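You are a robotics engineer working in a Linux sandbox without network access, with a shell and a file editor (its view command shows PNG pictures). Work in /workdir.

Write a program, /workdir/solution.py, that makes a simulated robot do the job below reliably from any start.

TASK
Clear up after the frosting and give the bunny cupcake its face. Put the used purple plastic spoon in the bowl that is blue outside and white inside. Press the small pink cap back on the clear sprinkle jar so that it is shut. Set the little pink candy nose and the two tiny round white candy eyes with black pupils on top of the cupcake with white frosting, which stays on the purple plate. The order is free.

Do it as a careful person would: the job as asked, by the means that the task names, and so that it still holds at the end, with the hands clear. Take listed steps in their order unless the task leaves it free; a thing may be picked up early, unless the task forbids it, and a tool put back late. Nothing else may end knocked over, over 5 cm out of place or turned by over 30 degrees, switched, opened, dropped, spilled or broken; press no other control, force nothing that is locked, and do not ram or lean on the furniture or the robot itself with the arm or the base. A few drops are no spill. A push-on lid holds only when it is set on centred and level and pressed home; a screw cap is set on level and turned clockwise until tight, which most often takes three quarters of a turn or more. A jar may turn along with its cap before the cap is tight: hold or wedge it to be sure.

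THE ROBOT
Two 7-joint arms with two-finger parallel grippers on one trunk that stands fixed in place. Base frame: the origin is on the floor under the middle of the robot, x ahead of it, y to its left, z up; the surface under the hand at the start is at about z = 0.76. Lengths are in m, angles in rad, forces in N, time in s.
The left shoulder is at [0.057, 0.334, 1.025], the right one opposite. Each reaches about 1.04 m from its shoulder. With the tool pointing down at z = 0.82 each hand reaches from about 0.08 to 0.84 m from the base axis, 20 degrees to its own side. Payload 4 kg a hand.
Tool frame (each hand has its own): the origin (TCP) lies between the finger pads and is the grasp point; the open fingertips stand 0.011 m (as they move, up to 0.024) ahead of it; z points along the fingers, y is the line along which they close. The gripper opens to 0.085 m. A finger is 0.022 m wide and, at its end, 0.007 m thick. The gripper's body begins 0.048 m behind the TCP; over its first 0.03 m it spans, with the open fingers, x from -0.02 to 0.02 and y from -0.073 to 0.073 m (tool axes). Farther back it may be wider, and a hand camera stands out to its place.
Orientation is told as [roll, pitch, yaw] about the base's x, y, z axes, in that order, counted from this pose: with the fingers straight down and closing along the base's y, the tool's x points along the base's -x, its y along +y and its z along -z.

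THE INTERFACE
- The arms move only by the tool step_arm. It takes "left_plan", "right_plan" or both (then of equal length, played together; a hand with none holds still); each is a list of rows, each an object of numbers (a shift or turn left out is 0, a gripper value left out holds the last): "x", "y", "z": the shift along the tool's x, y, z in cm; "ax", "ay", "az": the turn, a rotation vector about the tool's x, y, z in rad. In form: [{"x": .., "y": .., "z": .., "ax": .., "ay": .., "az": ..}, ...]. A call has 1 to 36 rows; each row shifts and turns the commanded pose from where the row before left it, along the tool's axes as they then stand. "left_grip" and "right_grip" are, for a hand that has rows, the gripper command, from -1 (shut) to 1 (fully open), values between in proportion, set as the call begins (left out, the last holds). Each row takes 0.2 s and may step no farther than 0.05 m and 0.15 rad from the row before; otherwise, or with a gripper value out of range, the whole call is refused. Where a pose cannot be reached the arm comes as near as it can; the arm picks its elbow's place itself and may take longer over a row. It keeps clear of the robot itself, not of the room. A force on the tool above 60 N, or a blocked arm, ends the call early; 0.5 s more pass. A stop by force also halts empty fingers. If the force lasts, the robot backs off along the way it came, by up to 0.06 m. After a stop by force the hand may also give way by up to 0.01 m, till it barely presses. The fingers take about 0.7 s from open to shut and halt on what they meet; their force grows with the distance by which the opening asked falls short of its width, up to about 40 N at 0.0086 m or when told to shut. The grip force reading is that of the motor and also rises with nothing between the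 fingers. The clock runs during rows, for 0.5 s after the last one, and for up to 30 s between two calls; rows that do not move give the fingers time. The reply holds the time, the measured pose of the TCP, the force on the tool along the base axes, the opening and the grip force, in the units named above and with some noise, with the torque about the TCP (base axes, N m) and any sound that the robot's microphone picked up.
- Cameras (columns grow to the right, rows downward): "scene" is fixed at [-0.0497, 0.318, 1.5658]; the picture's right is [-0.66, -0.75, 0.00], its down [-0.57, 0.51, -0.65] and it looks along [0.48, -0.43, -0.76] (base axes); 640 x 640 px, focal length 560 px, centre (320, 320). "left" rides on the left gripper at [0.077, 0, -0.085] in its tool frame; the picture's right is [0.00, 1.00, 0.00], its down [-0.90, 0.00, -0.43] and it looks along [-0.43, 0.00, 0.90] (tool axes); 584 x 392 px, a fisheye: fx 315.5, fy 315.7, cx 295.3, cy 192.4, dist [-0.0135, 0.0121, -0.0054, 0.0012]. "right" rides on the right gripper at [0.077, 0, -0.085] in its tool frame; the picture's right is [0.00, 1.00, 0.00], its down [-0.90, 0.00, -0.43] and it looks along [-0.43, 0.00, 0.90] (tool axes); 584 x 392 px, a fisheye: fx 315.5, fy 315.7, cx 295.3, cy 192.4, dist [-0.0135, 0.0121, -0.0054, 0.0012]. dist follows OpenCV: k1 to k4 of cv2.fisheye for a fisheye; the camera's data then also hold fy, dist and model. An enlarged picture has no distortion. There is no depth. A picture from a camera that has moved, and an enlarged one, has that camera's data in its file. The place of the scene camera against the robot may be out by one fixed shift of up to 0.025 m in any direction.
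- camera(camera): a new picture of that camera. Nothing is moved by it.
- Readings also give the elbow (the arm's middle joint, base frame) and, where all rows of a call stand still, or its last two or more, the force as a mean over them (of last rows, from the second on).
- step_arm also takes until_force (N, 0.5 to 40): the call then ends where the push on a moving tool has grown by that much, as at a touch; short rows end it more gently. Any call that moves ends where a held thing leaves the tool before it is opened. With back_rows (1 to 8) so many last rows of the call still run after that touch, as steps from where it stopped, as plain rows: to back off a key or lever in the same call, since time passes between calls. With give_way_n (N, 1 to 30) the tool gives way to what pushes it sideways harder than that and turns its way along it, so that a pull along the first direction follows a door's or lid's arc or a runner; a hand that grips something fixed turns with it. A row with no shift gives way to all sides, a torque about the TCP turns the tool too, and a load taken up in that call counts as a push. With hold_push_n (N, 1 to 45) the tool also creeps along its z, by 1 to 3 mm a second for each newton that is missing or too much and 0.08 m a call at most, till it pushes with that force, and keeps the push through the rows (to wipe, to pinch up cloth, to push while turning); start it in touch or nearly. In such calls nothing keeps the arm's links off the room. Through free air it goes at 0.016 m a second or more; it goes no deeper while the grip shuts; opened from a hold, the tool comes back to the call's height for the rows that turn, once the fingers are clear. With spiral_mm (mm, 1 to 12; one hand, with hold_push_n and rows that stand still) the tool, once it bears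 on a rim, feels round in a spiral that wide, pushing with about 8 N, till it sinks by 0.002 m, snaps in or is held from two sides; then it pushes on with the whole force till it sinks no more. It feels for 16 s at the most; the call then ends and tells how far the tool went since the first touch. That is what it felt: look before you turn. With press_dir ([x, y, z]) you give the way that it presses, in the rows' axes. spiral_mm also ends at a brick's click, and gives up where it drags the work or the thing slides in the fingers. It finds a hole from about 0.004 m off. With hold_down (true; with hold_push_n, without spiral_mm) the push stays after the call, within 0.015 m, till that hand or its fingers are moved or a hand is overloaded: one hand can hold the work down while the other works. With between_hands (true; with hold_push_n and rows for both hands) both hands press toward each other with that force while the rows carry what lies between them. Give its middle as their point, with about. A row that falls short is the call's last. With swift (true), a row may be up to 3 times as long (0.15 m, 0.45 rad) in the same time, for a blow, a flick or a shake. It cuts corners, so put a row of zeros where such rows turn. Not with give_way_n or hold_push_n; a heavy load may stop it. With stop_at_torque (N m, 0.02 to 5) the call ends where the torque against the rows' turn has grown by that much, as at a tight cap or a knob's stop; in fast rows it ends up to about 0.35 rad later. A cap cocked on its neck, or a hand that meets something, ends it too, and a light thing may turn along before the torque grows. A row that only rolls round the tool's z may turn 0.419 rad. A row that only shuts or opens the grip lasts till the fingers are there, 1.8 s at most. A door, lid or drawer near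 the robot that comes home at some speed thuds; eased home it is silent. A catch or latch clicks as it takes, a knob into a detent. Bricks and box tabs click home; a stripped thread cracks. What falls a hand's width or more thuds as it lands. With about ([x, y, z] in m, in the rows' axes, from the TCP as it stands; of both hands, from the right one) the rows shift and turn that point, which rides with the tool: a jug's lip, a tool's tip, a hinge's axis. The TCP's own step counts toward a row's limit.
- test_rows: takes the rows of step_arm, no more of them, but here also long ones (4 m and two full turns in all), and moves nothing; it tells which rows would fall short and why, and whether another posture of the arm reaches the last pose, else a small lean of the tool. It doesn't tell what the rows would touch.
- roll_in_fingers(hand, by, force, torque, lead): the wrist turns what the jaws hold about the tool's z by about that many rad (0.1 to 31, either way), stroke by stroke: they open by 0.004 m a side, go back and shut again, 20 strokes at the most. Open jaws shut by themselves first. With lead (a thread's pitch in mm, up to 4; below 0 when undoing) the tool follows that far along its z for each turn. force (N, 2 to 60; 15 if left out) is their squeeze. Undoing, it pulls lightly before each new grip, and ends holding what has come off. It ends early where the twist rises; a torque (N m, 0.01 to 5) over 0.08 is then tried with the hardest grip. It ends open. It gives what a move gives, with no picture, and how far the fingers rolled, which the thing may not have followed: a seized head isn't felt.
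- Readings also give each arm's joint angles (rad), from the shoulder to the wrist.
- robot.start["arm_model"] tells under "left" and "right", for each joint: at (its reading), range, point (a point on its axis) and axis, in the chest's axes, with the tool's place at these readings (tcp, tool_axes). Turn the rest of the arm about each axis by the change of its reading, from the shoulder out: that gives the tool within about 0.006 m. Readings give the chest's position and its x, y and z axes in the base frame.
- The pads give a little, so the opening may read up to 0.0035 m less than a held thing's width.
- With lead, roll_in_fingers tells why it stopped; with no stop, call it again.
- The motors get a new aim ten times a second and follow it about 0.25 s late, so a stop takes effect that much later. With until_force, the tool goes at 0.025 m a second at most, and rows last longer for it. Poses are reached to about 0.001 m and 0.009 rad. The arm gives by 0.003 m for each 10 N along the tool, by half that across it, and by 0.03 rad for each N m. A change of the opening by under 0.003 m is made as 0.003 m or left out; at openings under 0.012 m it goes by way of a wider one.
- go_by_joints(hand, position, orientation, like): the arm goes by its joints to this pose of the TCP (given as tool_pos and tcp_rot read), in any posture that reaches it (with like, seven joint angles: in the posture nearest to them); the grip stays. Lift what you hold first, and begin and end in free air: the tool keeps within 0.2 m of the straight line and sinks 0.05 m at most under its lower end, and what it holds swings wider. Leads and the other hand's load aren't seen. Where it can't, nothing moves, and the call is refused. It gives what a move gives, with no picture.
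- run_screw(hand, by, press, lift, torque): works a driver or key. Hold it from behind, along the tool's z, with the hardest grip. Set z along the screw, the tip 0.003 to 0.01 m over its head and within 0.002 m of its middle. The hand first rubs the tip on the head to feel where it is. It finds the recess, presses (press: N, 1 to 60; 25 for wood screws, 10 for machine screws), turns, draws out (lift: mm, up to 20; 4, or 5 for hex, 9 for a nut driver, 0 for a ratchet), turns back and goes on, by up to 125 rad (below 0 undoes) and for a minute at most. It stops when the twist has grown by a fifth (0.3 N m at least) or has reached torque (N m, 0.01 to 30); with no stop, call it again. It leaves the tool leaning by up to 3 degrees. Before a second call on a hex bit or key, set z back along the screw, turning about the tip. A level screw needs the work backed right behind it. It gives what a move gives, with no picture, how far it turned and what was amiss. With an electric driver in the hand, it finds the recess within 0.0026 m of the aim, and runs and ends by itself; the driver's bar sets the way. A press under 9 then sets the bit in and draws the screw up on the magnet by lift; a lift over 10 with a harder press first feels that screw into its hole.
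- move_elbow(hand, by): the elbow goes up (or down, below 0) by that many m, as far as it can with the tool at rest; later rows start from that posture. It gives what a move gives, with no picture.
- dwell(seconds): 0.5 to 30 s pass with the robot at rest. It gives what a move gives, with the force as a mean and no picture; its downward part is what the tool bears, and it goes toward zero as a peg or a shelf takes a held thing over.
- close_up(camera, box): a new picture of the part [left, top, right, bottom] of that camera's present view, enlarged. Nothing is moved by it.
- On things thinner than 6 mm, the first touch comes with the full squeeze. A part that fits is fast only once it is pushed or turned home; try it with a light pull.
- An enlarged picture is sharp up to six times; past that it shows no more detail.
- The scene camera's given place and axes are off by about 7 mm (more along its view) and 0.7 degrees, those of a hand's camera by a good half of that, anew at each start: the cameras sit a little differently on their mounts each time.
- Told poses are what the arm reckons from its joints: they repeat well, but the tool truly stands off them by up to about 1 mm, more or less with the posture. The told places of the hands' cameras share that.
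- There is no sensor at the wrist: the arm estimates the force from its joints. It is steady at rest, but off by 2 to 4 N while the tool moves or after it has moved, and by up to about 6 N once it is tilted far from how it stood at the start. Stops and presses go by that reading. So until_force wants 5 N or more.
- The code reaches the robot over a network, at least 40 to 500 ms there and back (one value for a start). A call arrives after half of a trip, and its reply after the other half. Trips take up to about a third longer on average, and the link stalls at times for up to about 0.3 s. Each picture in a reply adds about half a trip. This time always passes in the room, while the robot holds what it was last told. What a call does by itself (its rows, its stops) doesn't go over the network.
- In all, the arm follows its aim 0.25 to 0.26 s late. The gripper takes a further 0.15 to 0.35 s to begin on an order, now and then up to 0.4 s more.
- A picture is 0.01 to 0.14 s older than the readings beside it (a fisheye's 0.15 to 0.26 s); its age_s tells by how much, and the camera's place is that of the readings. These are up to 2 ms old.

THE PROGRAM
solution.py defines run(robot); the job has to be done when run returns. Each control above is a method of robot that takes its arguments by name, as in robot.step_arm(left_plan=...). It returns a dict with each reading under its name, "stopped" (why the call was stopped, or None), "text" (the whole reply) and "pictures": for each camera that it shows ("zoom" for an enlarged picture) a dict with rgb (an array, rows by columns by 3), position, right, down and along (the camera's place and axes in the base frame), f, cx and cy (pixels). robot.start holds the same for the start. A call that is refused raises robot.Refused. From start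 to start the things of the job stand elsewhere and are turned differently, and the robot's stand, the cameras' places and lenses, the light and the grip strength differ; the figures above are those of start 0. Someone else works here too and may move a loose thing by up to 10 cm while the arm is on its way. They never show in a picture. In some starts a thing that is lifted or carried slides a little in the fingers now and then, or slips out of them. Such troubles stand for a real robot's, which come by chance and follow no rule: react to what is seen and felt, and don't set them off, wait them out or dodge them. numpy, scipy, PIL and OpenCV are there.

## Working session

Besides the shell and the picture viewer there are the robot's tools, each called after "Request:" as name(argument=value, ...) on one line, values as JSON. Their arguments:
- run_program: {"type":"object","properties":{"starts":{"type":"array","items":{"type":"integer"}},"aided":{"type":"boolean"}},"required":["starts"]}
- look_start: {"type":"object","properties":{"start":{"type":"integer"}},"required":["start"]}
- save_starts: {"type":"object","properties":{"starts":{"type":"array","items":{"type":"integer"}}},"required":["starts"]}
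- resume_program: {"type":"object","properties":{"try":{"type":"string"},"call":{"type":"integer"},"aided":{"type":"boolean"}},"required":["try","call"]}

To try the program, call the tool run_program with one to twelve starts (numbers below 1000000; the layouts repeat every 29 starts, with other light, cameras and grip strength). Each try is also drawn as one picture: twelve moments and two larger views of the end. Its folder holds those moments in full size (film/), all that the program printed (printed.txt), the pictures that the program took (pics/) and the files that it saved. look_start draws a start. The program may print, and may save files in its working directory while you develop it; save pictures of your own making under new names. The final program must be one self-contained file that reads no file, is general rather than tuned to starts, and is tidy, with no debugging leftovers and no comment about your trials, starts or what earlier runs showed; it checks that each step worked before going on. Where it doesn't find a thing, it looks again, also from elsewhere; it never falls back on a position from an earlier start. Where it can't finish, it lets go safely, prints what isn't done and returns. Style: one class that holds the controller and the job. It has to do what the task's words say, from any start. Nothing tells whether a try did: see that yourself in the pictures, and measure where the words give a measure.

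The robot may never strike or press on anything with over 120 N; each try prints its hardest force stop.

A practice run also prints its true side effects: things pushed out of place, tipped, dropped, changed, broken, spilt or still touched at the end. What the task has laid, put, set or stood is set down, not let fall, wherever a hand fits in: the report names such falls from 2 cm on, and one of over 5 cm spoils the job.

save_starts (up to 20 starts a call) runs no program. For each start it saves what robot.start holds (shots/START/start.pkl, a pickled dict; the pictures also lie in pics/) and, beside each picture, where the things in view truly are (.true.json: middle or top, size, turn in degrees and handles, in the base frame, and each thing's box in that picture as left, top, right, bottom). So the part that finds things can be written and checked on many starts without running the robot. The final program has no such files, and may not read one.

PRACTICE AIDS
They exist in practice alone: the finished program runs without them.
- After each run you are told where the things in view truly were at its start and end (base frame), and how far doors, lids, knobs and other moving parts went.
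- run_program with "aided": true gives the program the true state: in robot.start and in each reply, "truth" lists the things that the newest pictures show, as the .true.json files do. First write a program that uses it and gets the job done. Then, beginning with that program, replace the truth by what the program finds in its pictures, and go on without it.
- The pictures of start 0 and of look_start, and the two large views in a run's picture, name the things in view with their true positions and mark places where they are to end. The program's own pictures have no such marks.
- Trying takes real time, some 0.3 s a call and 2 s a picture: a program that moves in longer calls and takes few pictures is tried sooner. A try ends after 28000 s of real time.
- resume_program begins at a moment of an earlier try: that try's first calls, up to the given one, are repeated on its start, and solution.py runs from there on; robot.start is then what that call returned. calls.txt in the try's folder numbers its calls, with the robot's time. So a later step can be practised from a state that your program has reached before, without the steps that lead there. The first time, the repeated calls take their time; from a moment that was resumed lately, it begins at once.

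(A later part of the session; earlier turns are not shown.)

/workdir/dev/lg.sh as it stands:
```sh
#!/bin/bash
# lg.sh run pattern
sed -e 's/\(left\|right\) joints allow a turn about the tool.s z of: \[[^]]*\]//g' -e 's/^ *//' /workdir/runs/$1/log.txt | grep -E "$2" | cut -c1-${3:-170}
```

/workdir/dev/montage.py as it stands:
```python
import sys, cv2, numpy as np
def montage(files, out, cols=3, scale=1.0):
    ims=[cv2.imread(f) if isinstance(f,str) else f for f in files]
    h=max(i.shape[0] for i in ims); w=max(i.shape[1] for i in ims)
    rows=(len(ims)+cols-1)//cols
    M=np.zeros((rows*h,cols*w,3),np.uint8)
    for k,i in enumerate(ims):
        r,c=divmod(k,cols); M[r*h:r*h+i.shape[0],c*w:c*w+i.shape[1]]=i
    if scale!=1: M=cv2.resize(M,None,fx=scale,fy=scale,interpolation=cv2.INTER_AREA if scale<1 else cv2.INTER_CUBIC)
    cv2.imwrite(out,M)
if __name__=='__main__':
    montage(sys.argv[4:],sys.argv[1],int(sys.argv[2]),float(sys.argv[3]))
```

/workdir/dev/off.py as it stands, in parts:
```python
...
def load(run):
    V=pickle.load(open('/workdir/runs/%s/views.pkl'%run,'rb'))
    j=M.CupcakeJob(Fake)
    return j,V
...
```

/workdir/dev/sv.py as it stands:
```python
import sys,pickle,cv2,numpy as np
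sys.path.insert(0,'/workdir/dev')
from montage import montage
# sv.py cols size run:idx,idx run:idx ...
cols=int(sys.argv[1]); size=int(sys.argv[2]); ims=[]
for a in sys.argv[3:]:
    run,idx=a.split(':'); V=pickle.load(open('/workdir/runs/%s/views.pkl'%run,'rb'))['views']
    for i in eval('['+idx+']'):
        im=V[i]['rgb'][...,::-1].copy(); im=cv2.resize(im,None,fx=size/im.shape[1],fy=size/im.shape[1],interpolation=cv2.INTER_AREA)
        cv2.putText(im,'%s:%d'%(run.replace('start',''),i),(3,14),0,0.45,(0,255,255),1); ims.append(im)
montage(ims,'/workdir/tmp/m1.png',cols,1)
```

Request:
run_program(starts=[29,2,9,13], aided=true)

```text
start 29: the program ran to its end; ended at 285 s after 150 calls; force stops 0; side effects: none; picture: runs/015_start29/film.png
truly, at the start (base frame, m): plastic spoon middle [0.295, -0.181, 0.766], turned 63.0 degrees; cereal bowl middle [0.518, -0.15, 0.794], turned 90.0 degrees; sprinkle jar middle [0.346, 0.171, 0.812], turned -173.0 degrees; candy nose middle [0.575, 0.167, 0.762], turned 112.0 degrees; frosted cupcake middle [0.355, 0.019, 0.789]; candy eye middle [0.474, 0.249, 0.762], turned -170.0 degrees; candy eye middle [0.541, 0.056, 0.762], turned -127.0 degrees; golden syrup bottle flip lid middle [0.57, 0.5, 0.931], turned to -0.0 degrees (shut 0.0, open 150.0); golden syrup bottle middle [0.57, 0.5, 0.843], turned 110.0 degrees; sugar bunny ear middle [0.395, -0.039, 0.765], turned 114.0 degrees; sugar bunny ear middle [0.407, -0.012, 0.765], turned 98.0 degrees; plastic plate middle [0.353, 0.0, 0.77], turned 93.0 degrees; liquorice whisker middle [0.331, -0.043, 0.764], turned 150.0 degrees; plastic spoon middle [0.413, 0.475, 0.766], turned -174.0 degrees; liquorice whisker middle [0.319,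 -0.018, 0.764], turned 120.0 degrees; jar cap middle [0.38, 0.24, 0.765], turned 90.0 degrees
truly, at the end (base frame, m): plastic spoon middle [0.526, -0.176, 0.807], turned 107.0 degrees; cereal bowl middle [0.518, -0.15, 0.794], turned 90.0 degrees; sprinkle jar middle [0.346, 0.171, 0.812], turned -173.0 degrees; candy nose middle [0.378, 0.019, 0.811], turned 112.0 degrees; frosted cupcake middle [0.355, 0.019, 0.789]; candy eye middle [0.361, 0.034, 0.812], turned 94.0 degrees; candy eye middle [0.36, 0.003, 0.812], turned -76.0 degrees; plastic spoon middle [0.413, 0.475, 0.766], turned -174.0 degrees; golden syrup bottle middle [0.57, 0.5, 0.843], turned 110.0 degrees; plain cupcake in a blue case middle [0.34, 0.654, 0.801]; turntable platter middle [0.615, -0.43, 0.823], turned to 0.0 degrees (shut 0.0, open 360.0); cooling rack middle [0.45, 0.69, 0.769], turned 180.0 degrees; plain cupcake in a yellow case middle [0.56, 0.651, 0.802]; jar cap middle [0.346, 0.171, 0.861], turned 59.0 degrees; plain cupcake in a pink case middle [0.45, 0.73, 0.801]; cake turntable middle [0.615, -0.43, 0.786], turned 90.0 degrees
truly, parts that move: golden syrup bottle flip lid turns from 0 (shut) to 150 (open) degrees: -0 at the start, -0 to -0 on the way, -0 at the end; turntable platter turns from 0 (shut) to 360 (open) degrees: 0 at the start, 0 to 0 on the way, 0 at the end

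start 2: the program ran to its end; ended at 428 s after 217 calls; force stops 0; side effects: none; picture: runs/015_start2/film.png
truly, at the start (base frame, m): plastic spoon middle [0.396, -0.376, 0.766], turned -75.0 degrees; cereal bowl middle [0.56, -0.25, 0.794], turned 90.0 degrees; sprinkle jar middle [0.394, 0.26, 0.812], turned -150.0 degrees; candy nose middle [0.374, -0.217, 0.762], turned 90.0 degrees; frosted cupcake middle [0.397, -0.081, 0.789]; jar cap middle [0.43, 0.14, 0.765], turned 90.0 degrees; sugar bunny ear middle [0.437, -0.139, 0.765], turned 114.0 degrees; liquorice whisker middle [0.373, -0.143, 0.764], turned 150.0 degrees; plastic plate middle [0.395, -0.1, 0.77], turned 93.0 degrees; liquorice whisker middle [0.361, -0.118, 0.764], turned 120.0 degrees; sugar bunny ear middle [0.449, -0.112, 0.765], turned 98.0 degrees; liquorice whisker middle [0.34, -0.094, 0.764], turned 90.0 degrees; golden syrup bottle flip lid middle [0.62, 0.4, 0.931], turned to -0.0 degrees (shut 0.0, open 150.0); plastic spoon middle [0.455, 0.375, 0.766], turned -174.0 degrees; golden syrup bottle middle [0.62, 0.4, 0.843], turned 110.0 degrees
truly, at the end (base frame, m): plastic spoon middle [0.555, -0.223, 0.806], turned -79.0 degrees; cereal bowl middle [0.56, -0.25, 0.794], turned 90.0 degrees; sprinkle jar middle [0.394, 0.26, 0.812], turned -152.0 degrees; candy nose middle [0.421, -0.081, 0.81], turned 22.0 degrees; frosted cupcake middle [0.397, -0.081, 0.789]; candy eye middle [0.403, -0.096, 0.812], turned -58.0 degrees; candy eye middle [0.403, -0.065, 0.812], turned 139.0 degrees; plain cupcake in a blue case middle [0.39, 0.555, 0.801]; golden syrup bottle flip lid middle [0.62, 0.4, 0.931], turned to -0.0 degrees (shut 0.0, open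 150.0); plastic spoon middle [0.455, 0.375, 0.766], turned -174.0 degrees; plain cupcake in a pink case middle [0.499, 0.63, 0.801]; cooling rack middle [0.5, 0.59, 0.769], turned -180.0 degrees; golden syrup bottle middle [0.62, 0.4, 0.843], turned 110.0 degrees; plain cupcake in a yellow case middle [0.609, 0.551, 0.802]; turntable platter middle [0.665, -0.53, 0.823], turned to 0.0 degrees (shut 0.0, open 360.0); liquorice whisker middle [0.373, -0.143, 0.764], turned 150.0 degrees
truly, parts that move: golden syrup bottle flip lid turns from 0 (shut) to 150 (open) degrees: -0 at the start, -0 to -0 on the way, -0 at the end; turntable platter turns from 0 (shut) to 360 (open) degrees: 0 at the start, 0 to 0 on the way, 0 at the end
At the cap: stopped in row 4 (left hand): the held thing left the tool; the commanded pose is now the measured one
At the cap: the cap was not found
At the cap: the cap was not found
Not done: the jar is not shut

start 9: the program ran to its end; ended at 461 s after 241 calls; force stops 0; side effects: none; picture: runs/015_start9/film.png
truly, at the start (base frame, m): plastic spoon middle [0.39, -0.275, 0.766], turned 161.0 degrees; cereal bowl middle [0.631, -0.2, 0.794], turned 90.0 degrees; sprinkle jar middle [0.523, 0.275, 0.812], turned 93.0 degrees; candy nose middle [0.65, 0.084, 0.762], turned 62.0 degrees; frosted cupcake middle [0.468, -0.031, 0.789]; candy eye middle [0.738, 0.276, 0.762], turned 116.0 degrees; sugar bunny ear middle [0.508, -0.089, 0.765], turned 114.0 degrees; plastic plate middle [0.466, -0.05, 0.77], turned 93.0 degrees; sugar bunny ear middle [0.52, -0.062, 0.765], turned 98.0 degrees; jar cap middle [0.48, 0.19, 0.765], turned 90.0 degrees; golden syrup bottle flip lid middle [0.67, 0.45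, 0.931], turned to -0.0 degrees (shut 0.0, open 150.0); plastic spoon middle [0.526, 0.425, 0.766], turned -174.0 degrees
truly, at the end (base frame, m): plastic spoon middle [0.658, -0.206, 0.807], turned 164.0 degrees; cereal bowl middle [0.631, -0.2, 0.794], turned 90.0 degrees; sprinkle jar middle [0.523, 0.275, 0.812], turned 92.0 degrees; candy nose middle [0.491, -0.032, 0.811], turned 63.0 degrees; frosted cupcake middle [0.468, -0.031, 0.789]; candy eye middle [0.474, -0.016, 0.812], turned 131.0 degrees; candy eye middle [0.473, -0.048, 0.813], turned 164.0 degrees; plain cupcake in a blue case middle [0.44, 0.605, 0.801]; jar cap middle [0.523, 0.275, 0.861], turned 89.0 degrees; plastic spoon middle [0.526, 0.425, 0.766], turned -174.0 degrees; golden syrup bottle flip lid middle [0.67, 0.45, 0.931], turned to -0.0 degrees (shut 0.0, open 150.0); cooling rack middle [0.55, 0.64, 0.769], turned -180.0 degrees; golden syrup bottle middle [0.67, 0.45, 0.843], turned 110.0 degrees; turntable platter middle [0.715, -0.48, 0.823], turned to 0.0 degrees (shut 0.0, open 360.0); cake turntable middle [0.715, -0.48, 0.786], turned 90.0 degrees
truly, parts that move: golden syrup bottle flip lid turns from 0 (shut) to 150 (open) degrees: -0 at the start, -0 to -0 on the way, -0 at the end; turntable platter turns from 0 (shut) to 360 (open) degrees: 0 at the start, 0 to 0 on the way, 0 at the end
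At the cap: stopped in row 4 (left hand): the held thing left the tool; the commanded pose is now the measured one
At the cap: the cap was not found
At the cap: the cap was not found
At the nose: the nose has been moved
Not done: the jar is not shut

start 13: the program ran to its end; ended at 407 s after 183 calls; force stops 0; side effects: none; picture: runs/015_start13/film.png
truly, at the start (base frame, m): plastic spoon middle [0.317, -0.291, 0.766], turned 163.0 degrees; cereal bowl middle [0.519, -0.25, 0.794], turned 90.0 degrees; sprinkle jar middle [0.742, 0.074, 0.812], turned 91.0 degrees; candy nose middle [0.564, -0.085, 0.762], turned 53.0 degrees; frosted cupcake middle [0.356, -0.081, 0.789]; candy eye middle [0.633, 0.169, 0.762], turned -8.0 degrees; candy eye middle [0.64, 0.194, 0.762], turned -97.0 degrees; sugar bunny ear middle [0.396, -0.139, 0.765], turned 114.0 degrees; sugar bunny ear middle [0.408, -0.112, 0.765], turned 98.0 degrees; liquorice whisker middle [0.332, -0.143, 0.764], turned 150.0 degrees; golden syrup bottle flip lid middle [0.57, 0.4, 0.931], turned to -0.0 degrees (shut 0.0, open 150.0); jar cap middle [0.38, 0.14, 0.765], turned 90.0 degrees; plastic plate middle [0.354, -0.1, 0.77], turned 93.0 degrees; liquorice whisker middle [0.32, -0.118, 0.764], turned 120.0 degrees; liquorice whisker middle [0.299, -0.094, 0.764], turned 90.0 degrees; golden syrup bottle middle [0.57, 0.4, 0.843], turned 110.0 degrees
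truly, at the end (base frame, m): plastic spoon middle [0.548, -0.256, 0.806], turned 166.0 degrees; cereal bowl middle [0.519, -0.25, 0.794], turned 90.0 degrees; sprinkle jar middle [0.743, 0.074, 0.812], turned 89.0 degrees; candy nose middle [0.339, -0.085, 0.813], turned 122.0 degrees; frosted cupcake middle [0.356, -0.081, 0.789]; candy eye middle [0.363, -0.065, 0.812], turned 56.0 degrees; candy eye middle [0.363, -0.096, 0.812], turned -87.0 degrees; plastic spoon middle [0.414, 0.375, 0.766], turned -174.0 degrees; cooling rack middle [0.45, 0.59, 0.769], turned -180.0 degrees; turntable platter middle [0.615, -0.53, 0.823], turned to 0.0 degrees (shut 0.0, open 360.0); cake turntable middle [0.615, -0.53, 0.786], turned 90.0 degrees; liquorice whisker middle [0.332, -0.143, 0.764], turned 150.0 degrees; sugar bunny ear middle [0.396, -0.139, 0.765], turned 114.0 degrees
truly, parts that move: golden syrup bottle flip lid turns from 0 (shut) to 150 (open) degrees: -0 at the start, -0 to -0 on the way, -0 at the end; turntable platter turns from 0 (shut) to 360 (open) degrees: 0 at the start, 0 to 0 on the way, 0 at the end
At the nose: stopped in row 5 (right hand): the held thing left the tool; the commanded pose is now the measured one
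At the nose: the nose has been moved
At the nose: the nose has been moved
```

```bash
cd /workdir; for s in 29 13 2 9; do echo == $s; dev/lg.sh 015_start$s '.' 150 | awk '/> set_cap/{p=1} p{print} /> add_candy|> recover/{if(p) exit}' | grep -v "VIEW\|> measure\|> check_load\|> best" | sed -e 's/; the commanded.*//' -e 's/stopped in row//' -e 's/cpu[0-9.]*//' -e 's/(left hand): the//' | cut -c1-125; done
```

```text
== 29
> set_cap left
< best_pose [0.3455 0.1719 0.9024 2.9328 0.0000] 
#37 l t70.4 n14 [0.3460 0.1713 0.9025] F [0.1, 1.7, -1.4] w 0.0530 g17.1
> centre_cap left 0.0060
< measure_jar [0.3454 0.1702 0.8640] ERR[jar] mm [-0.6 -0.8] z 0.812 tilt 0 fit 0.8683 
< measure_cap ([0.3455 0.1707 0.8861], 0.0000) ERR[cap] mm [-1.5 -0.3] z 0.886 tilt 1 fit 0.6954 
#39 l t72.7 n6 [0.3457 0.1713 0.8907] F [0.1, 1.2, -0.9] w 0.0530 g17.1
#40 l t74.2 n4 [0.3458 0.1713 0.8920] F [0.7, 1.3, -1.7] w 0.0530 g17.8
> centre_cap left 0.0030
< measure_jar [0.3453 0.1704 0.8640] ERR[jar] mm [-0.7 -0.6] z 0.812 tilt 0 fit 0.8734 
< measure_cap ([0.3451 0.1708 0.8756], 0.0000) ERR[cap] mm [-1.9 -0.2] z 0.876 tilt 0 fit 0.6792 
#42 l t76.1 n4 [0.3458 0.1704 0.8883] F [0.7, 0.9, -0.9] w 0.0530 g17.1
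#43 l t78.3 n16 [0.3459 0.1702 0.8853] F [0.7, 0.7, -1.1] w 0.0530 g17.3  7  force on the tool changed by as much as was
#44 l t81.3 n12 [0.3476 0.1696 0.8771] F [0.0, 0.8, 7.7] w 0.0530 g16.7
> lose
> let_go left 0.0680 0.0250
#45 l t83.8 n4 [0.3477 0.1694 0.8772] F [-0.9, 1.1, -0.5] w 0.0679 g0.1
#46 l t85.7 n6 [0.3458 0.1701 0.8977] F [-0.3, 0.6, -2.4] w 0.0679 g0.1
> press_cap left
#47 l t87.2 n4 [0.3457 0.1715 0.9031] F [0.0, 0.8, -2.2] w 0.0195 g0.1
#48 l t90.7 n20 [0.3461 0.1712 0.8920] F [-0.7, 1.9, -0.4] w 0.0195 g0.0  14  force on the tool changed by as much as wa
#49 l t92.3 n5 [0.3463 0.1711 0.8918] F [-2.0, 2.7, 5.8] w 0.0195 g0.0
#50 l t94.0 n5 [0.3462 0.1710 0.8915] F [-2.6, 3.0, 12.7] w 0.0195 g0.9
#51 l t95.7 n5 [0.3462 0.1710 0.8912] F [-3.9, 3.8, 19.9] w 0.0199 g1.9
#52 l t97.5 n5 [0.3459 0.1708 0.8903] F [-4.5, 4.6, 25.6] w 0.0203 g2.7 heard: snap
#53 l t99.6 n7 [0.3459 0.1711 0.9095] F [-0.7, 1.5, -2.5] w 0.0195 g0.0
> add_candy nose
== 13
> set_cap left
< best_pose [0.7391 0.0759 0.9027 3.3821 0.1290] 
#38 l t84.8 n27 [0.7394 0.0749 0.9025] F [-0.7, 0.2, -0.7] w 0.0529 g18.6
> centre_cap left 0.0060
< measure_jar [0.7411 0.0738 0.8640] ERR[jar] mm [-0.9 -0.2] z 0.812 tilt 0 fit 0.8837 
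< measure_cap ([0.7417 0.0748 0.8858], 0.0000) ERR[cap] mm [-0.3 -0.2] z 0.886 tilt 0 fit 0.6368 
#40 l t87.5 n6 [0.7391 0.0735 0.8919] F [0.3, 0.8, -0.5] w 0.0529 g18.7
> centre_cap left 0.0030
< measure_jar [0.7409 0.0737 0.8640] ERR[jar] mm [-1.1 -0.3] z 0.812 tilt 0 fit 0.8781 
< measure_cap ([0.7410 0.0733 0.8752], 0.0000) ERR[cap] mm [-1.  -0.7] z 0.876 tilt 0 fit 0.6703 
#42 l t89.9 n4 [0.7388 0.0740 0.8881] F [0.7, -0.3, -1.1] w 0.0529 g18.7
#43 l t93.8 n16 [0.7391 0.0737 0.8786] F [0.1, 0.8, 0.0] w 0.0529 g18.9  15  force on the tool changed by as much as was
#44 l t97.6 n12 [0.7403 0.0737 0.8758] F [-0.1, 1.8, 9.8] w 0.0514 g20.3
> lose
> let_go left 0.0680 0.0250
#45 l t100.1 n4 [0.7402 0.0737 0.8761] F [1.2, 0.7, 0.0] w 0.0681 g0.1
#46 l t102.2 n6 [0.7391 0.0740 0.8917] F [1.0, 0.3, -1.2] w 0.0684 g0.1
> press_cap left
#47 l t104.1 n5 [0.7489 0.0764 0.9036] F [-0.2, -0.1, -1.2] w 0.0196 g0.1
#48 l t108.2 n20 [0.7490 0.0765 0.8924] F [-1.5, -0.1, 1.3] w 0.0196 g0.1  16  force on the tool changed by as much as w
#49 l t110.0 n5 [0.7492 0.0766 0.8923] F [-1.7, 0.3, 4.1] w 0.0196 g0.1
#50 l t111.9 n5 [0.7493 0.0767 0.8921] F [-2.6, 0.6, 7.7] w 0.0196 g0.0
#51 l t113.8 n5 [0.7494 0.0766 0.8919] F [-3.3, 1.0, 10.7] w 0.0196 g0.1
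#52 l t115.7 n5 [0.7496 0.0765 0.8920] F [-4.0, 1.3, 14.0] w 0.0196 g0.9
#53 l t117.5 n5 [0.7496 0.0764 0.8910] F [-5.1, 1.9, 17.5] w 0.0200 g0.9 heard: snap
#54 l t119.8 n7 [0.7453 0.0778 0.9057] F [-1.2, 1.3, 0.0] w 0.0196 g0.0
> add_candy nose
== 2
> set_cap left
< best_pose [0.3942 0.2612 0.9020 1.6414 0.0000] 
#38 l t76.7 n15 [0.3939 0.2609 0.9021] F [-1.7, -1.1, 1.2] w 0.0536 g16.6
> centre_cap left 0.0060
< measure_jar [0.3938 0.2604 0.8640] ERR[jar] mm [-0.2  0.4] z 0.812 tilt 0 fit 0.9565 
< measure_cap ([0.3933 0.2612 0.8861], 0.0000) ERR[cap] mm [0.3 1.2] z 0.886 tilt 0 fit 0.7305 
#40 l t79.4 n6 [0.3945 0.2597 0.8912] F [-0.5, -1.0, 0.9] w 0.0536 g16.7
> centre_cap left 0.0030
< measure_jar [0.3940 0.2604 0.8640] ERR[jar] mm [-0.   0.4] z 0.812 tilt 0 fit 0.9530 
< measure_cap ([0.3938 0.2599 0.8752], 0.0000) ERR[cap] mm [-0.2  0.9] z 0.875 tilt 0 fit 0.7392 
#42 l t81.6 n4 [0.3949 0.2607 0.8877] F [-0.9, -1.8, 1.5] w 0.0536 g17.3
#43 l t83.7 n16 [0.3946 0.2609 0.8854] F [-0.7, -1.3, 2.4] w 0.0536 g17.0  6  force on the tool changed by as much as wa
#44 l t86.9 n12 [0.3955 0.2605 0.8754] F [-0.3, -1.2, 7.9] w 0.0540 g17.0
> lose
> let_go left 0.0680 0.0250
#45 l t89.3 n4 [0.3954 0.2605 0.8755] F [0.2, -1.4, 3.2] w 0.0688 g0.0
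#46 l t91.3 n6 [0.3954 0.2604 0.8977] F [0.3, -0.7, 1.1] w 0.0688 g0.0
> press_cap left
#47 l t92.9 n4 [0.3946 0.2605 0.9026] F [1.5, -0.6, 1.4] w 0.0199 g0.2
#48 l t96.2 n20 [0.3946 0.2606 0.8919] F [1.3, -0.9, 2.1] w 0.0199 g0.0  12  force on the tool changed by as much as was
#49 l t97.9 n5 [0.3948 0.2605 0.8916] F [1.3, -0.9, 7.9] w 0.0199 g0.0
#50 l t99.8 n5 [0.3949 0.2604 0.8914] F [-0.2, -0.2, 14.8] w 0.0204 g0.3
#51 l t101.6 n5 [0.3952 0.2603 0.8911] F [-1.6, 0.2, 21.8] w 0.0208 g1.9
#52 l t103.9 n5 [0.3953 0.2605 0.8901] F [-2.4, 0.4, 27.7] w 0.0196 g2.8 heard: snap
#53 l t105.2 n7 [0.3942 0.2602 0.9058] F [1.6, 0.3, 0.4] w 0.0184 g0.1  4  held thing left the tool
> lose
!! RuntimeError  4  held thing left the tool
!! RuntimeError  4  held thing left the tool
> recover
== 9
> set_cap left
< best_pose [0.5239 0.2765 0.9025 1.8292 -0.0030] 
#38 l t70.2 n13 [0.5245 0.2758 0.9034] F [-1.7, -3.3, 0.1] w 0.0521 g17.9
> centre_cap left 0.0060
< measure_jar [0.5230 0.2754 0.8640] ERR[jar] mm [0.  0.4] z 0.812 tilt 0 fit 0.8934 
< measure_cap ([0.5236 0.2753 0.8869], 0.0000) ERR[cap] mm [-0.4  0.3] z 0.887 tilt 0 fit 0.7352 
#40 l t72.5 n6 [0.5238 0.2764 0.8916] F [-1.0, -1.2, 1.4] w 0.0521 g17.7
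> centre_cap left 0.0030
< measure_jar [0.5231 0.2754 0.8640] ERR[jar] mm [0.1 0.4] z 0.812 tilt 0 fit 0.8920 
< measure_cap ([0.5235 0.2758 0.8751], 0.0000) ERR[cap] mm [0.5 0.8] z 0.875 tilt 0 fit 0.7358 
#42 l t74.4 n4 [0.5230 0.2758 0.8883] F [1.0, -0.3, 0.8] w 0.0521 g17.8
#43 l t77.7 n16 [0.5232 0.2757 0.8786] F [-1.4, 0.3, 1.5] w 0.0521 g17.8  13  force on the tool changed by as much as wa
#44 l t80.8 n12 [0.5242 0.2755 0.8715] F [-3.1, -0.8, 10.5] w 0.0517 g17.0
> lose
> let_go left 0.0680 0.0250
#45 l t83.0 n4 [0.5241 0.2755 0.8716] F [-2.2, -0.9, 0.5] w 0.0680 g0.1
#46 l t84.9 n6 [0.5234 0.2758 0.8913] F [-0.7, -2.3, -1.2] w 0.0680 g0.1
> press_cap left
#47 l t86.6 n5 [0.5238 0.2751 0.9022] F [-0.4, -0.6, -1.9] w 0.0204 g0.0
#48 l t90.0 n20 [0.5242 0.2750 0.8924] F [-0.4, -1.3, 1.1] w 0.0204 g0.1  14  force on the tool changed by as much as wa
#49 l t91.6 n5 [0.5243 0.2751 0.8921] F [-0.8, -0.9, 6.2] w 0.0204 g0.0
#50 l t93.3 n5 [0.5245 0.2751 0.8919] F [-1.1, -1.5, 11.5] w 0.0204 g0.2
#51 l t95.0 n5 [0.5246 0.2751 0.8915] F [-2.6, -1.4, 16.9] w 0.0208 g1.4
#52 l t97.2 n5 [0.5248 0.2753 0.8901] F [-4.0, -1.2, 19.4] w 0.0239 g2.0 heard: snap
#53 l t98.4 n7 [0.5244 0.2753 0.9037] F [-1.9, -1.8, -0.6] w 0.0199 g0.1  4  held thing left the tool
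> lose
!! RuntimeError  4  held thing left the tool
!! RuntimeError  4  held thing left the tool
> recover
```

```bash
cd /workdir; dev/lg.sh 015_start13 '.' 150 | awk '/> add_candy nose/{p=1} p{print} /> add_candy eye/{if(p) exit}' | grep -v "> measure\|> check_load\|> best\|> candies\|< best" | sed -e 's/; the commanded.*//' -e 's/stopped in row//' -e 's/cpu[0-9.]*//' -e 's/F \[[^]]*\]//' | cut -c1-135 | head -110
```

```text
> add_candy nose
> find nose
> peer right nose [0.5636 -0.0852 0.7630] 0.0000
#55 l t126.2 n27 [0.3597 0.4789 1.0399]  w 0.0196 g0.0
#56 r t131.5 n22 [0.5235 -0.0852 0.9199]  w 0.0204 g0.1
#57 VIEW 20
#58 VIEW 21
< candies ([0.5638 -0.0865 0.7625]) ERR[nose] mm [-0.2 -1.5] z 0.762 tilt 0 fit (1.0100) 
< measure [0.5638 -0.0865 0.7625] ERR[nose] mm [-0.2 -1.5] z 0.762 tilt 0 
> pick right nose [0.5638 -0.0865 0.7625] ((1.4003, 0), (1.4003, 0.0700), (1.4003, 0.1300), (1.4003, 0.2000) ..)
#59 r t135.8 n9 [0.5631 -0.0864 0.8175]  w 0.0204 g0.1
#60 VIEW 22
< candies ([0.5637 -0.0866 0.7625]) ERR[nose] mm [-0.3 -1.6] z 0.762 tilt 0 fit (1.0100) 
< measure [0.5637 -0.0866 0.7625] ERR[nose] mm [-0.3 -1.6] z 0.762 tilt 0 
> grasp right nose [0.5637 -0.0859 0.7842 3.1934 0.0000] 0.0060
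#61 r t138.3 n5 [0.5642 -0.0857 0.7954]  w 0.0204 g0.0
#62 r t140.0 n4 [0.5633 -0.0857 0.7910]  w 0.0204 g0.0
#63 r t143.2 n14 [0.5636 -0.0856 0.7841]  w 0.0204 g0.0  12 (right hand): the force on the tool changed by as much as w
#64 r t145.3 n4 [0.5637 -0.0853 0.7843]  w 0.0115 g22.6
#65 r t148.1 n10 [0.5635 -0.0860 0.8171]  w 0.0115 g22.6
#66 VIEW 23
< candies () fit (0.0000) 
< measure None  
> bring_over right cupcake <function CupcakeJob.add_candy.<locals>.plan at 0x7f9a821411c0> 0.0180
> find cupcake right
> peer right cupcake [0.3579 -0.0822 0.8020] 0.0000
#67 r t153.6 n19 [0.3133 -0.0850 0.8700]  w 0.0115 g22.3
#68 VIEW 24
< measure [0.3575 -0.0823 0.8020] ERR[cupcake] mm [ 1.5 -1.3] z 0.789 tilt None 
#69 r t156.2 n9 [0.3746 -0.0813 0.8707]  w 0.0059 g0.1  5 (right hand): the held thing left the tool
> lose
!! RuntimeError  5 (right hand): the held thing left the tool
!! RuntimeError  5 (right hand): the held thing left the tool
> recover
> let_go right 0.0139 0.0343
#70 r t158.1 n4 [0.3747 -0.0813 0.8708]  w 0.0137 g0.0
#71 r t160.3 n7 [0.3749 -0.0810 0.9052]  w 0.0141 g0.0
> add_candy nose
> find nose
> peer right nose [0.3747 -0.0826 0.8489] 1.2000
#72 r t164.5 n16 [0.3640 -0.1213 0.9194]  w 0.0200 g0.1
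#73 VIEW 25
#74 VIEW 26
< candies () fit (0.0200) 
< measure None  
> peer left nose [0.6419 0.1911 0.7630] 1.2000
#75 r t170.6 n19 [0.3604 -0.4795 1.0411]  w 0.0200 g0.1
#76 l t175.6 n20 [0.6271 0.2276 0.9203]  w 0.0196 g0.1
#77 VIEW 27
#78 VIEW 28
< candies () fit (0.0600) 
< measure None  
> peer left nose [0.6343 0.1676 0.7630] 1.2000
#79 l t181.2 n16 [0.5938 0.1681 0.9201]  w 0.0196 g0.0
#80 VIEW 29
#81 VIEW 30
< candies () fit (0.0600) 
< measure None  
> peer right nose [0.5638 -0.0865 0.7625] 1.2000
#82 l t187.6 n20 [0.3607 0.4793 1.0407]  w 0.0196 g0.0
#83 r t192.8 n21 [0.5504 -0.1245 0.9184]  w 0.0200 g0.0
#84 VIEW 31
#85 VIEW 32
< candies () fit (0.0000) 
< measure None  
> peer right nose [0.4117 -0.1206 0.7630] 1.2000
#86 r t198.4 n16 [0.3713 -0.1210 0.9196]  w 0.0200 g0.1
#87 VIEW 33
#88 VIEW 34
< candies ([0.4074 -0.1097 0.7625]) ERR[nose] mm [ 68.4 -24.7] z 0.813 tilt 5 fit (0.7800) 
< measure [0.4074 -0.1097 0.7625] ERR[nose] mm [ 68.4 -24.7] z 0.813 tilt 5 
> pick right nose [0.4074 -0.1097 0.7625] ((1.5152, 0), (1.5152, 0.0700), (1.5152, 0.1300), (1.5152, 0.2000) ..)
#89 r t203.1 n11 [0.4073 -0.1098 0.8553]  w 0.0229 g0.1
#90 r t206.1 n11 [0.4079 -0.1086 0.8168]  w 0.0229 g0.1
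#91 VIEW 35
< candies () fit (0.4600) 
< measure None  
!! RuntimeError the nose has been moved
!! RuntimeError the nose has been moved
> recover
> let_go right 0.0309 0.0882
#92 r t208.9 n4 [0.4080 -0.1087 0.8167]  w 0.0307 g0.1
#93 r t212.2 n12 [0.4077 -0.1085 0.9049]  w 0.0307 g0.1
> add_candy nose
> find nose
> peer right nose [0.4074 -0.1097 0.7625] 0.0000
#94 r t214.6 n7 [0.3733 -0.0898 0.9204]  w 0.0200 g0.0
#95 VIEW 36
#96 VIEW 37
< candies ([0.4065 -0.1075 0.7625]) ERR[nose] mm [ 67.5 -22.5] z 0.813 tilt 5 fit (0.8800) 
< measure [0.4065 -0.1075 0.7625] ERR[nose] mm [ 67.5 -22.5] z 0.813 tilt 5 
> pick right nose [0.4065 -0.1075 0.7625] ((1.5209, 0), (1.5209, 0.0700), (1.5209, 0.1300), (1.5209, 0.2000) ..)
#97 r t218.6 n8 [0.4057 -0.1070 0.8547]  w 0.0229 g0.1
#98 r t221.7 n11 [0.4074 -0.1065 0.8173]  w 0.0229 g0.0
#99 VIEW 38
< candies () fit (0.4600) 
< measure None  
!! RuntimeError the nose has been moved
!! RuntimeError the nose has been moved
> recover
> let_go right 0.0309 0.0877
#100 r t224.5 n4 [0.4074 -0.1064 0.8173]  w 0.0307 g0.0
#101 r t227.8 n12 [0.4071 -0.1065 0.9048]  w 0.0307 g0.1
> add_candy eye
```

```bash
cd /workdir; python3 dev/sv.py 3 400 015_start13:33,34,37,35,25,21 && python3 - <<'EOF'
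import pickle
V=pickle.load(open('/workdir/runs/015_start13/views.pkl','rb'))['views']
print([(i,v['tag']) for i,v in enumerate(V) if v['tag'].endswith('read_face')])
EOF
for s in 29 13 2 9; do dev/lg.sh 015_start$s '.' 250 | grep -B2 "< read_face\|< stow" | grep -v "VIEW\|^--\|> cand\|^#\|< meas" | sed -e 's/cpu[0-9.]*//' -e 's/\[0\.[0-9]* -\?0\.[0-9]* 0\.[0-9]*\]//g' -e 's/ERR\[[a-z]*\] mm//g' | cut -c1-150; done
```

```text
[(46, 'add_candy/read_face'), (55, 'add_candy/read_face')]
< candies () fit (0.0900) 
< read_face {..} {'nose': 1, 'eye': 0} 
< candies ()  [-0.1 -1.2] z 0.812 tilt 7 fit (1.0400) 
< read_face {..} {'nose': 1, 'eye': 1} 
< candies (, )  [-1.  -0.3] z 0.812 tilt 7  [-0.4 -0.1] z 0.812 tilt 4 fit (1.0700) 
< read_face {..} {'nose': 1, 'eye': 2} 
< stow_spoon None violet 0.1037 
< candies ()  [-0.9 -0.3] z 0.812 tilt 5 fit (0.9800) 
< read_face {..} {'nose': 1, 'eye': 1} 
< candies (, )  [-1.4 -0.2] z 0.812 tilt 7  [-1.1 -0.4] z 0.812 tilt 5 fit (0.9600) 
< read_face {..} {'nose': 1, 'eye': 2} 
< stow_spoon None violet 0.0893 
< candies () fit (0.4100) 
< read_face {..} {'nose': 1, 'eye': 0} 
< candies ()  [ 1.  -0.2] z 0.812 tilt 4 fit (1.0300) 
< read_face {..} {'nose': 1, 'eye': 1} 
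< candies (, )  [ 0.9 -0.3] z 0.812 tilt 7  [ 1.  -0.9] z 0.812 tilt 4 fit (1.0400) 
< read_face {..} {'nose': 1, 'eye': 2} 
< stow_spoon None violet 0.0914 
< candies () fit (0.1600) 
< read_face {..} {'nose': 1, 'eye': 0} 
< candies ()  [ 0.4 -0.5] z 0.812 tilt 4 fit (1.0100) 
< read_face {..} {'nose': 1, 'eye': 1} 
< candies (, )  [ 1.4 -0.6] z 0.812 tilt 4  [ 0.9 -1. ] z 0.813 tilt 5 fit (1.0800) 
< read_face {..} {'nose': 1, 'eye': 2} 
< stow_spoon None violet 0.0897 
```

View /workdir/tmp/m1.png

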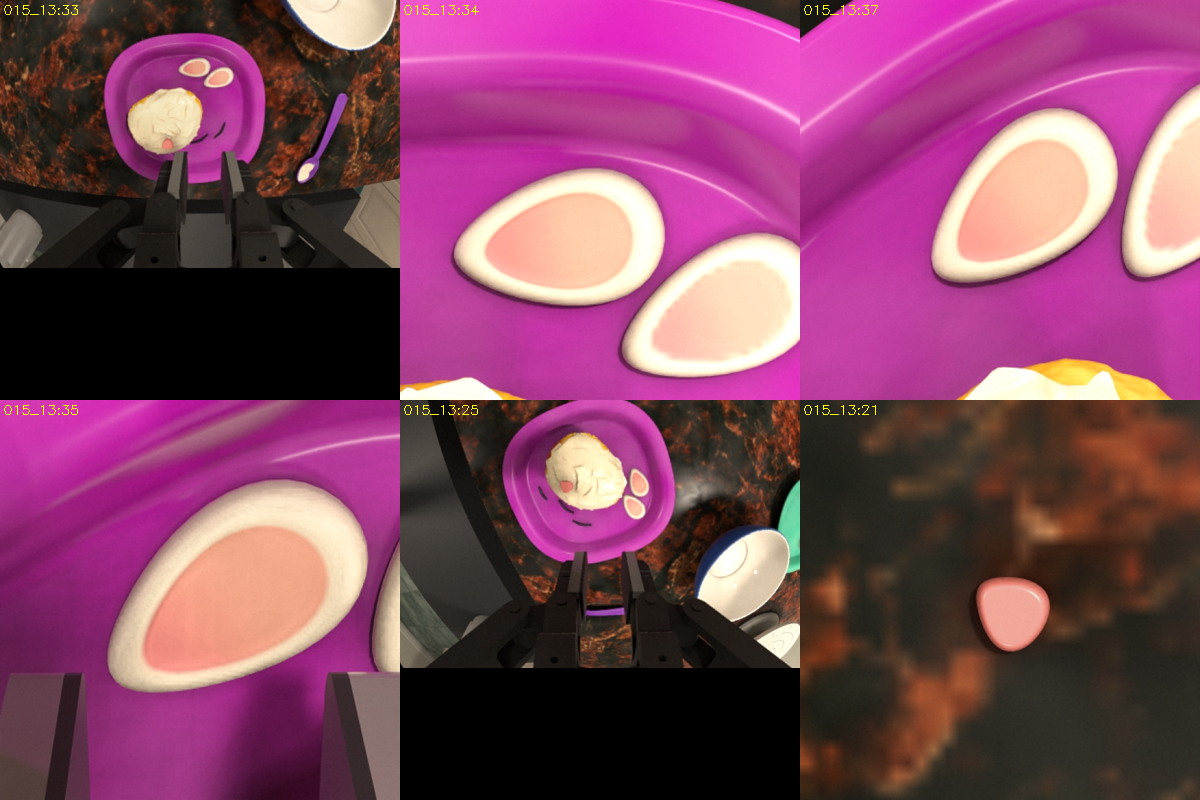

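```bash
cd /workdir; for s in 29 13 2 9; do echo == $s; dev/lg.sh 015_start$s '.' 200 | awk '/> bring_over/{p=1; printf "%s: ",$4} p&&/< measure/{ if($3=="None") printf " None"; else {match($0,/mm \[[^]]*\]/); printf " %s", substr($0,RSTART+3,RLENGTH-3)}} /> check_load/{if(p) print ""; p=0}'; dev/lg.sh 015_start$s '.' 200 | awk '/> grasp/{k=$4; n=0} k&&/^#.* n4 /&&!/stopped/{l=$0} /> measure|> check_load/{if(k){match(l,/\[[^]]*\]/); z=substr(l,RSTART+RLENGTH-7,6); match(l,/F \[.*g[0-9.]*/); print "  grasp",k,z,substr(l,RSTART,RLENGTH)}; k=""}' ; done; dev/lg.sh 015_start9 '.' 200 | awk '/> add_candy nose/{p=1} p{print} /> grasp/{if(p) exit}' | grep "peer\|< meas\|!!" | cut -c1-120
```

```text
== 29
cupcake:  [ 0.4 -1.1] [ 8.5 -9.1]
cupcake:  [ 0.2 -1.2] [ 1. -1.]
cupcake:  [ 0.6 -1.5] [ 2.  -3.7]
bowl:  [-0.3 -0.5] [ 1.4 -1.8]
  grasp cap 0.7814 F [-0.1, 0.6, -2.3] w 0.0530 g17.3
  grasp nose 0.7852 F [0.1, 1.3, -0.6] w 0.0121 g15.8
  grasp eye 0.7853 F [0.1, 0.3, -1.3] w 0.0090 g0.0
  grasp eye 0.7853 F [-0.3, 0.3, -0.7] w 0.0086 g1.8
  grasp eye 0.7849 F [-0.9, 2.1, 0.7] w 0.0086 g3.1
  grasp spoon 0.7849 F [0.3, 0.4, 0.3] w 0.0144 g29.1
== 13
cupcake:  [ 1.5 -1.3] None None None None [ 68.4 -24.7] None [ 67.5 -22.5] None [-1.2  0.9] [-1.3  1.3] None
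cupcake:  [ 0.7 -0.6] [ 3.  -3.3]
cupcake:  [ 0.6 -0.2] [ 8.6 -0.3]
bowl:  [-0.5 -0.5] None [ 2. -1.] None
  grasp cap 0.7817 F [-0.6, -0.9, -0.3] w 0.0529 g18.8
  grasp nose 0.7843 F [1.1, 0.2, -0.2] w 0.0115 g22.6
  grasp eye 0.7845 F [-0.7, 0.6, 1.3] w 0.0081 g0.7
  grasp eye 0.7843 F [0.2, 0.7, 0.2] w 0.0089 g0.0
  grasp eye 0.7843 F [-0.7, 1.5, 2.1] w 0.0081 g1.1
  grasp spoon 0.7851 F [0.6, 0.0, 0.0] w 0.0144 g33.9
== 2
cupcake:  [ 1.5 -1. ] [7.7 4.7]
cupcake:  [ 1.3 -0.6] [-5.1  4.8]
cupcake:  [ 1.4 -0.5] [1.  0.7]
bowl:  [ 1.2 -1.1] None [0. 1.] None
  grasp cap 0.7810 F [-0.9, -0.8, 0.7] w 0.0536 g17.0
  grasp nose 0.7843 F [1.4, 0.8, 1.9] w 0.0115 g16.3
  grasp eye 0.7844 F [1.0, 0.5, 2.8] w 0.0084 g2.3
  grasp eye 0.7845 F [0.4, 0.3, 2.5] w 0.0079 g2.9
  grasp spoon 0.7846 F [0.3, 0.9, 1.9] w 0.0149 g29.6
== 9
cupcake:  [ 1.8 -1.1] [ 8.7 -9.5]
cupcake:  [ 1. -1.] [ 3.2 -4.4]
cupcake:  [ 1.5 -1.4] [2.  0.1]
bowl:  [-1.8  0.6] None [-1.4  1.4] None
  grasp cap 0.7815 F [-1.0, -0.5, -0.4] w 0.0521 g17.6
  grasp nose 0.7853 F [-0.2, -0.9, -0.6] w 0.0120 g21.1
  grasp eye 0.7853 F [-1.3, -2.1, 1.1] w 0.0084 g0.4
  grasp eye 0.7853 F [-0.7, -2.5, 0.5] w 0.0084 g1.5
  grasp spoon 0.7848 F [0.6, -1.5, 0.3] w 0.0147 g30.5
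> peer left nose [0.6510 0.0833 0.7630] 1.2000
< measure [0.6505 0.0830 0.7625] ERR[nose] mm [ 0.5 -1. ] z 0.762 tilt 0 cpu0.2
< measure None  cpu0.2
!! RuntimeError the nose has been moved
!! RuntimeError the nose has been moved
> peer left nose [0.6505 0.0830 0.7625] 0.0000
< measure None  cpu0.2
> peer right nose [0.5241 -0.0675 0.7630] 0.0000
< measure None  cpu0.1
> peer left nose [0.6505 0.0830 0.7625] 1.8000
< measure None  cpu0.2
> peer left nose [0.7310 0.0608 0.7630] 0
< measure [0.7301 0.0595 0.7625] ERR[nose] mm [ 0.1 -1.5] z 0.762 tilt 0 cpu0.2
< measure [0.7300 0.0598 0.7625] ERR[nose] mm [ 0.  -1.2] z 0.762 tilt 0 cpu0.2
```

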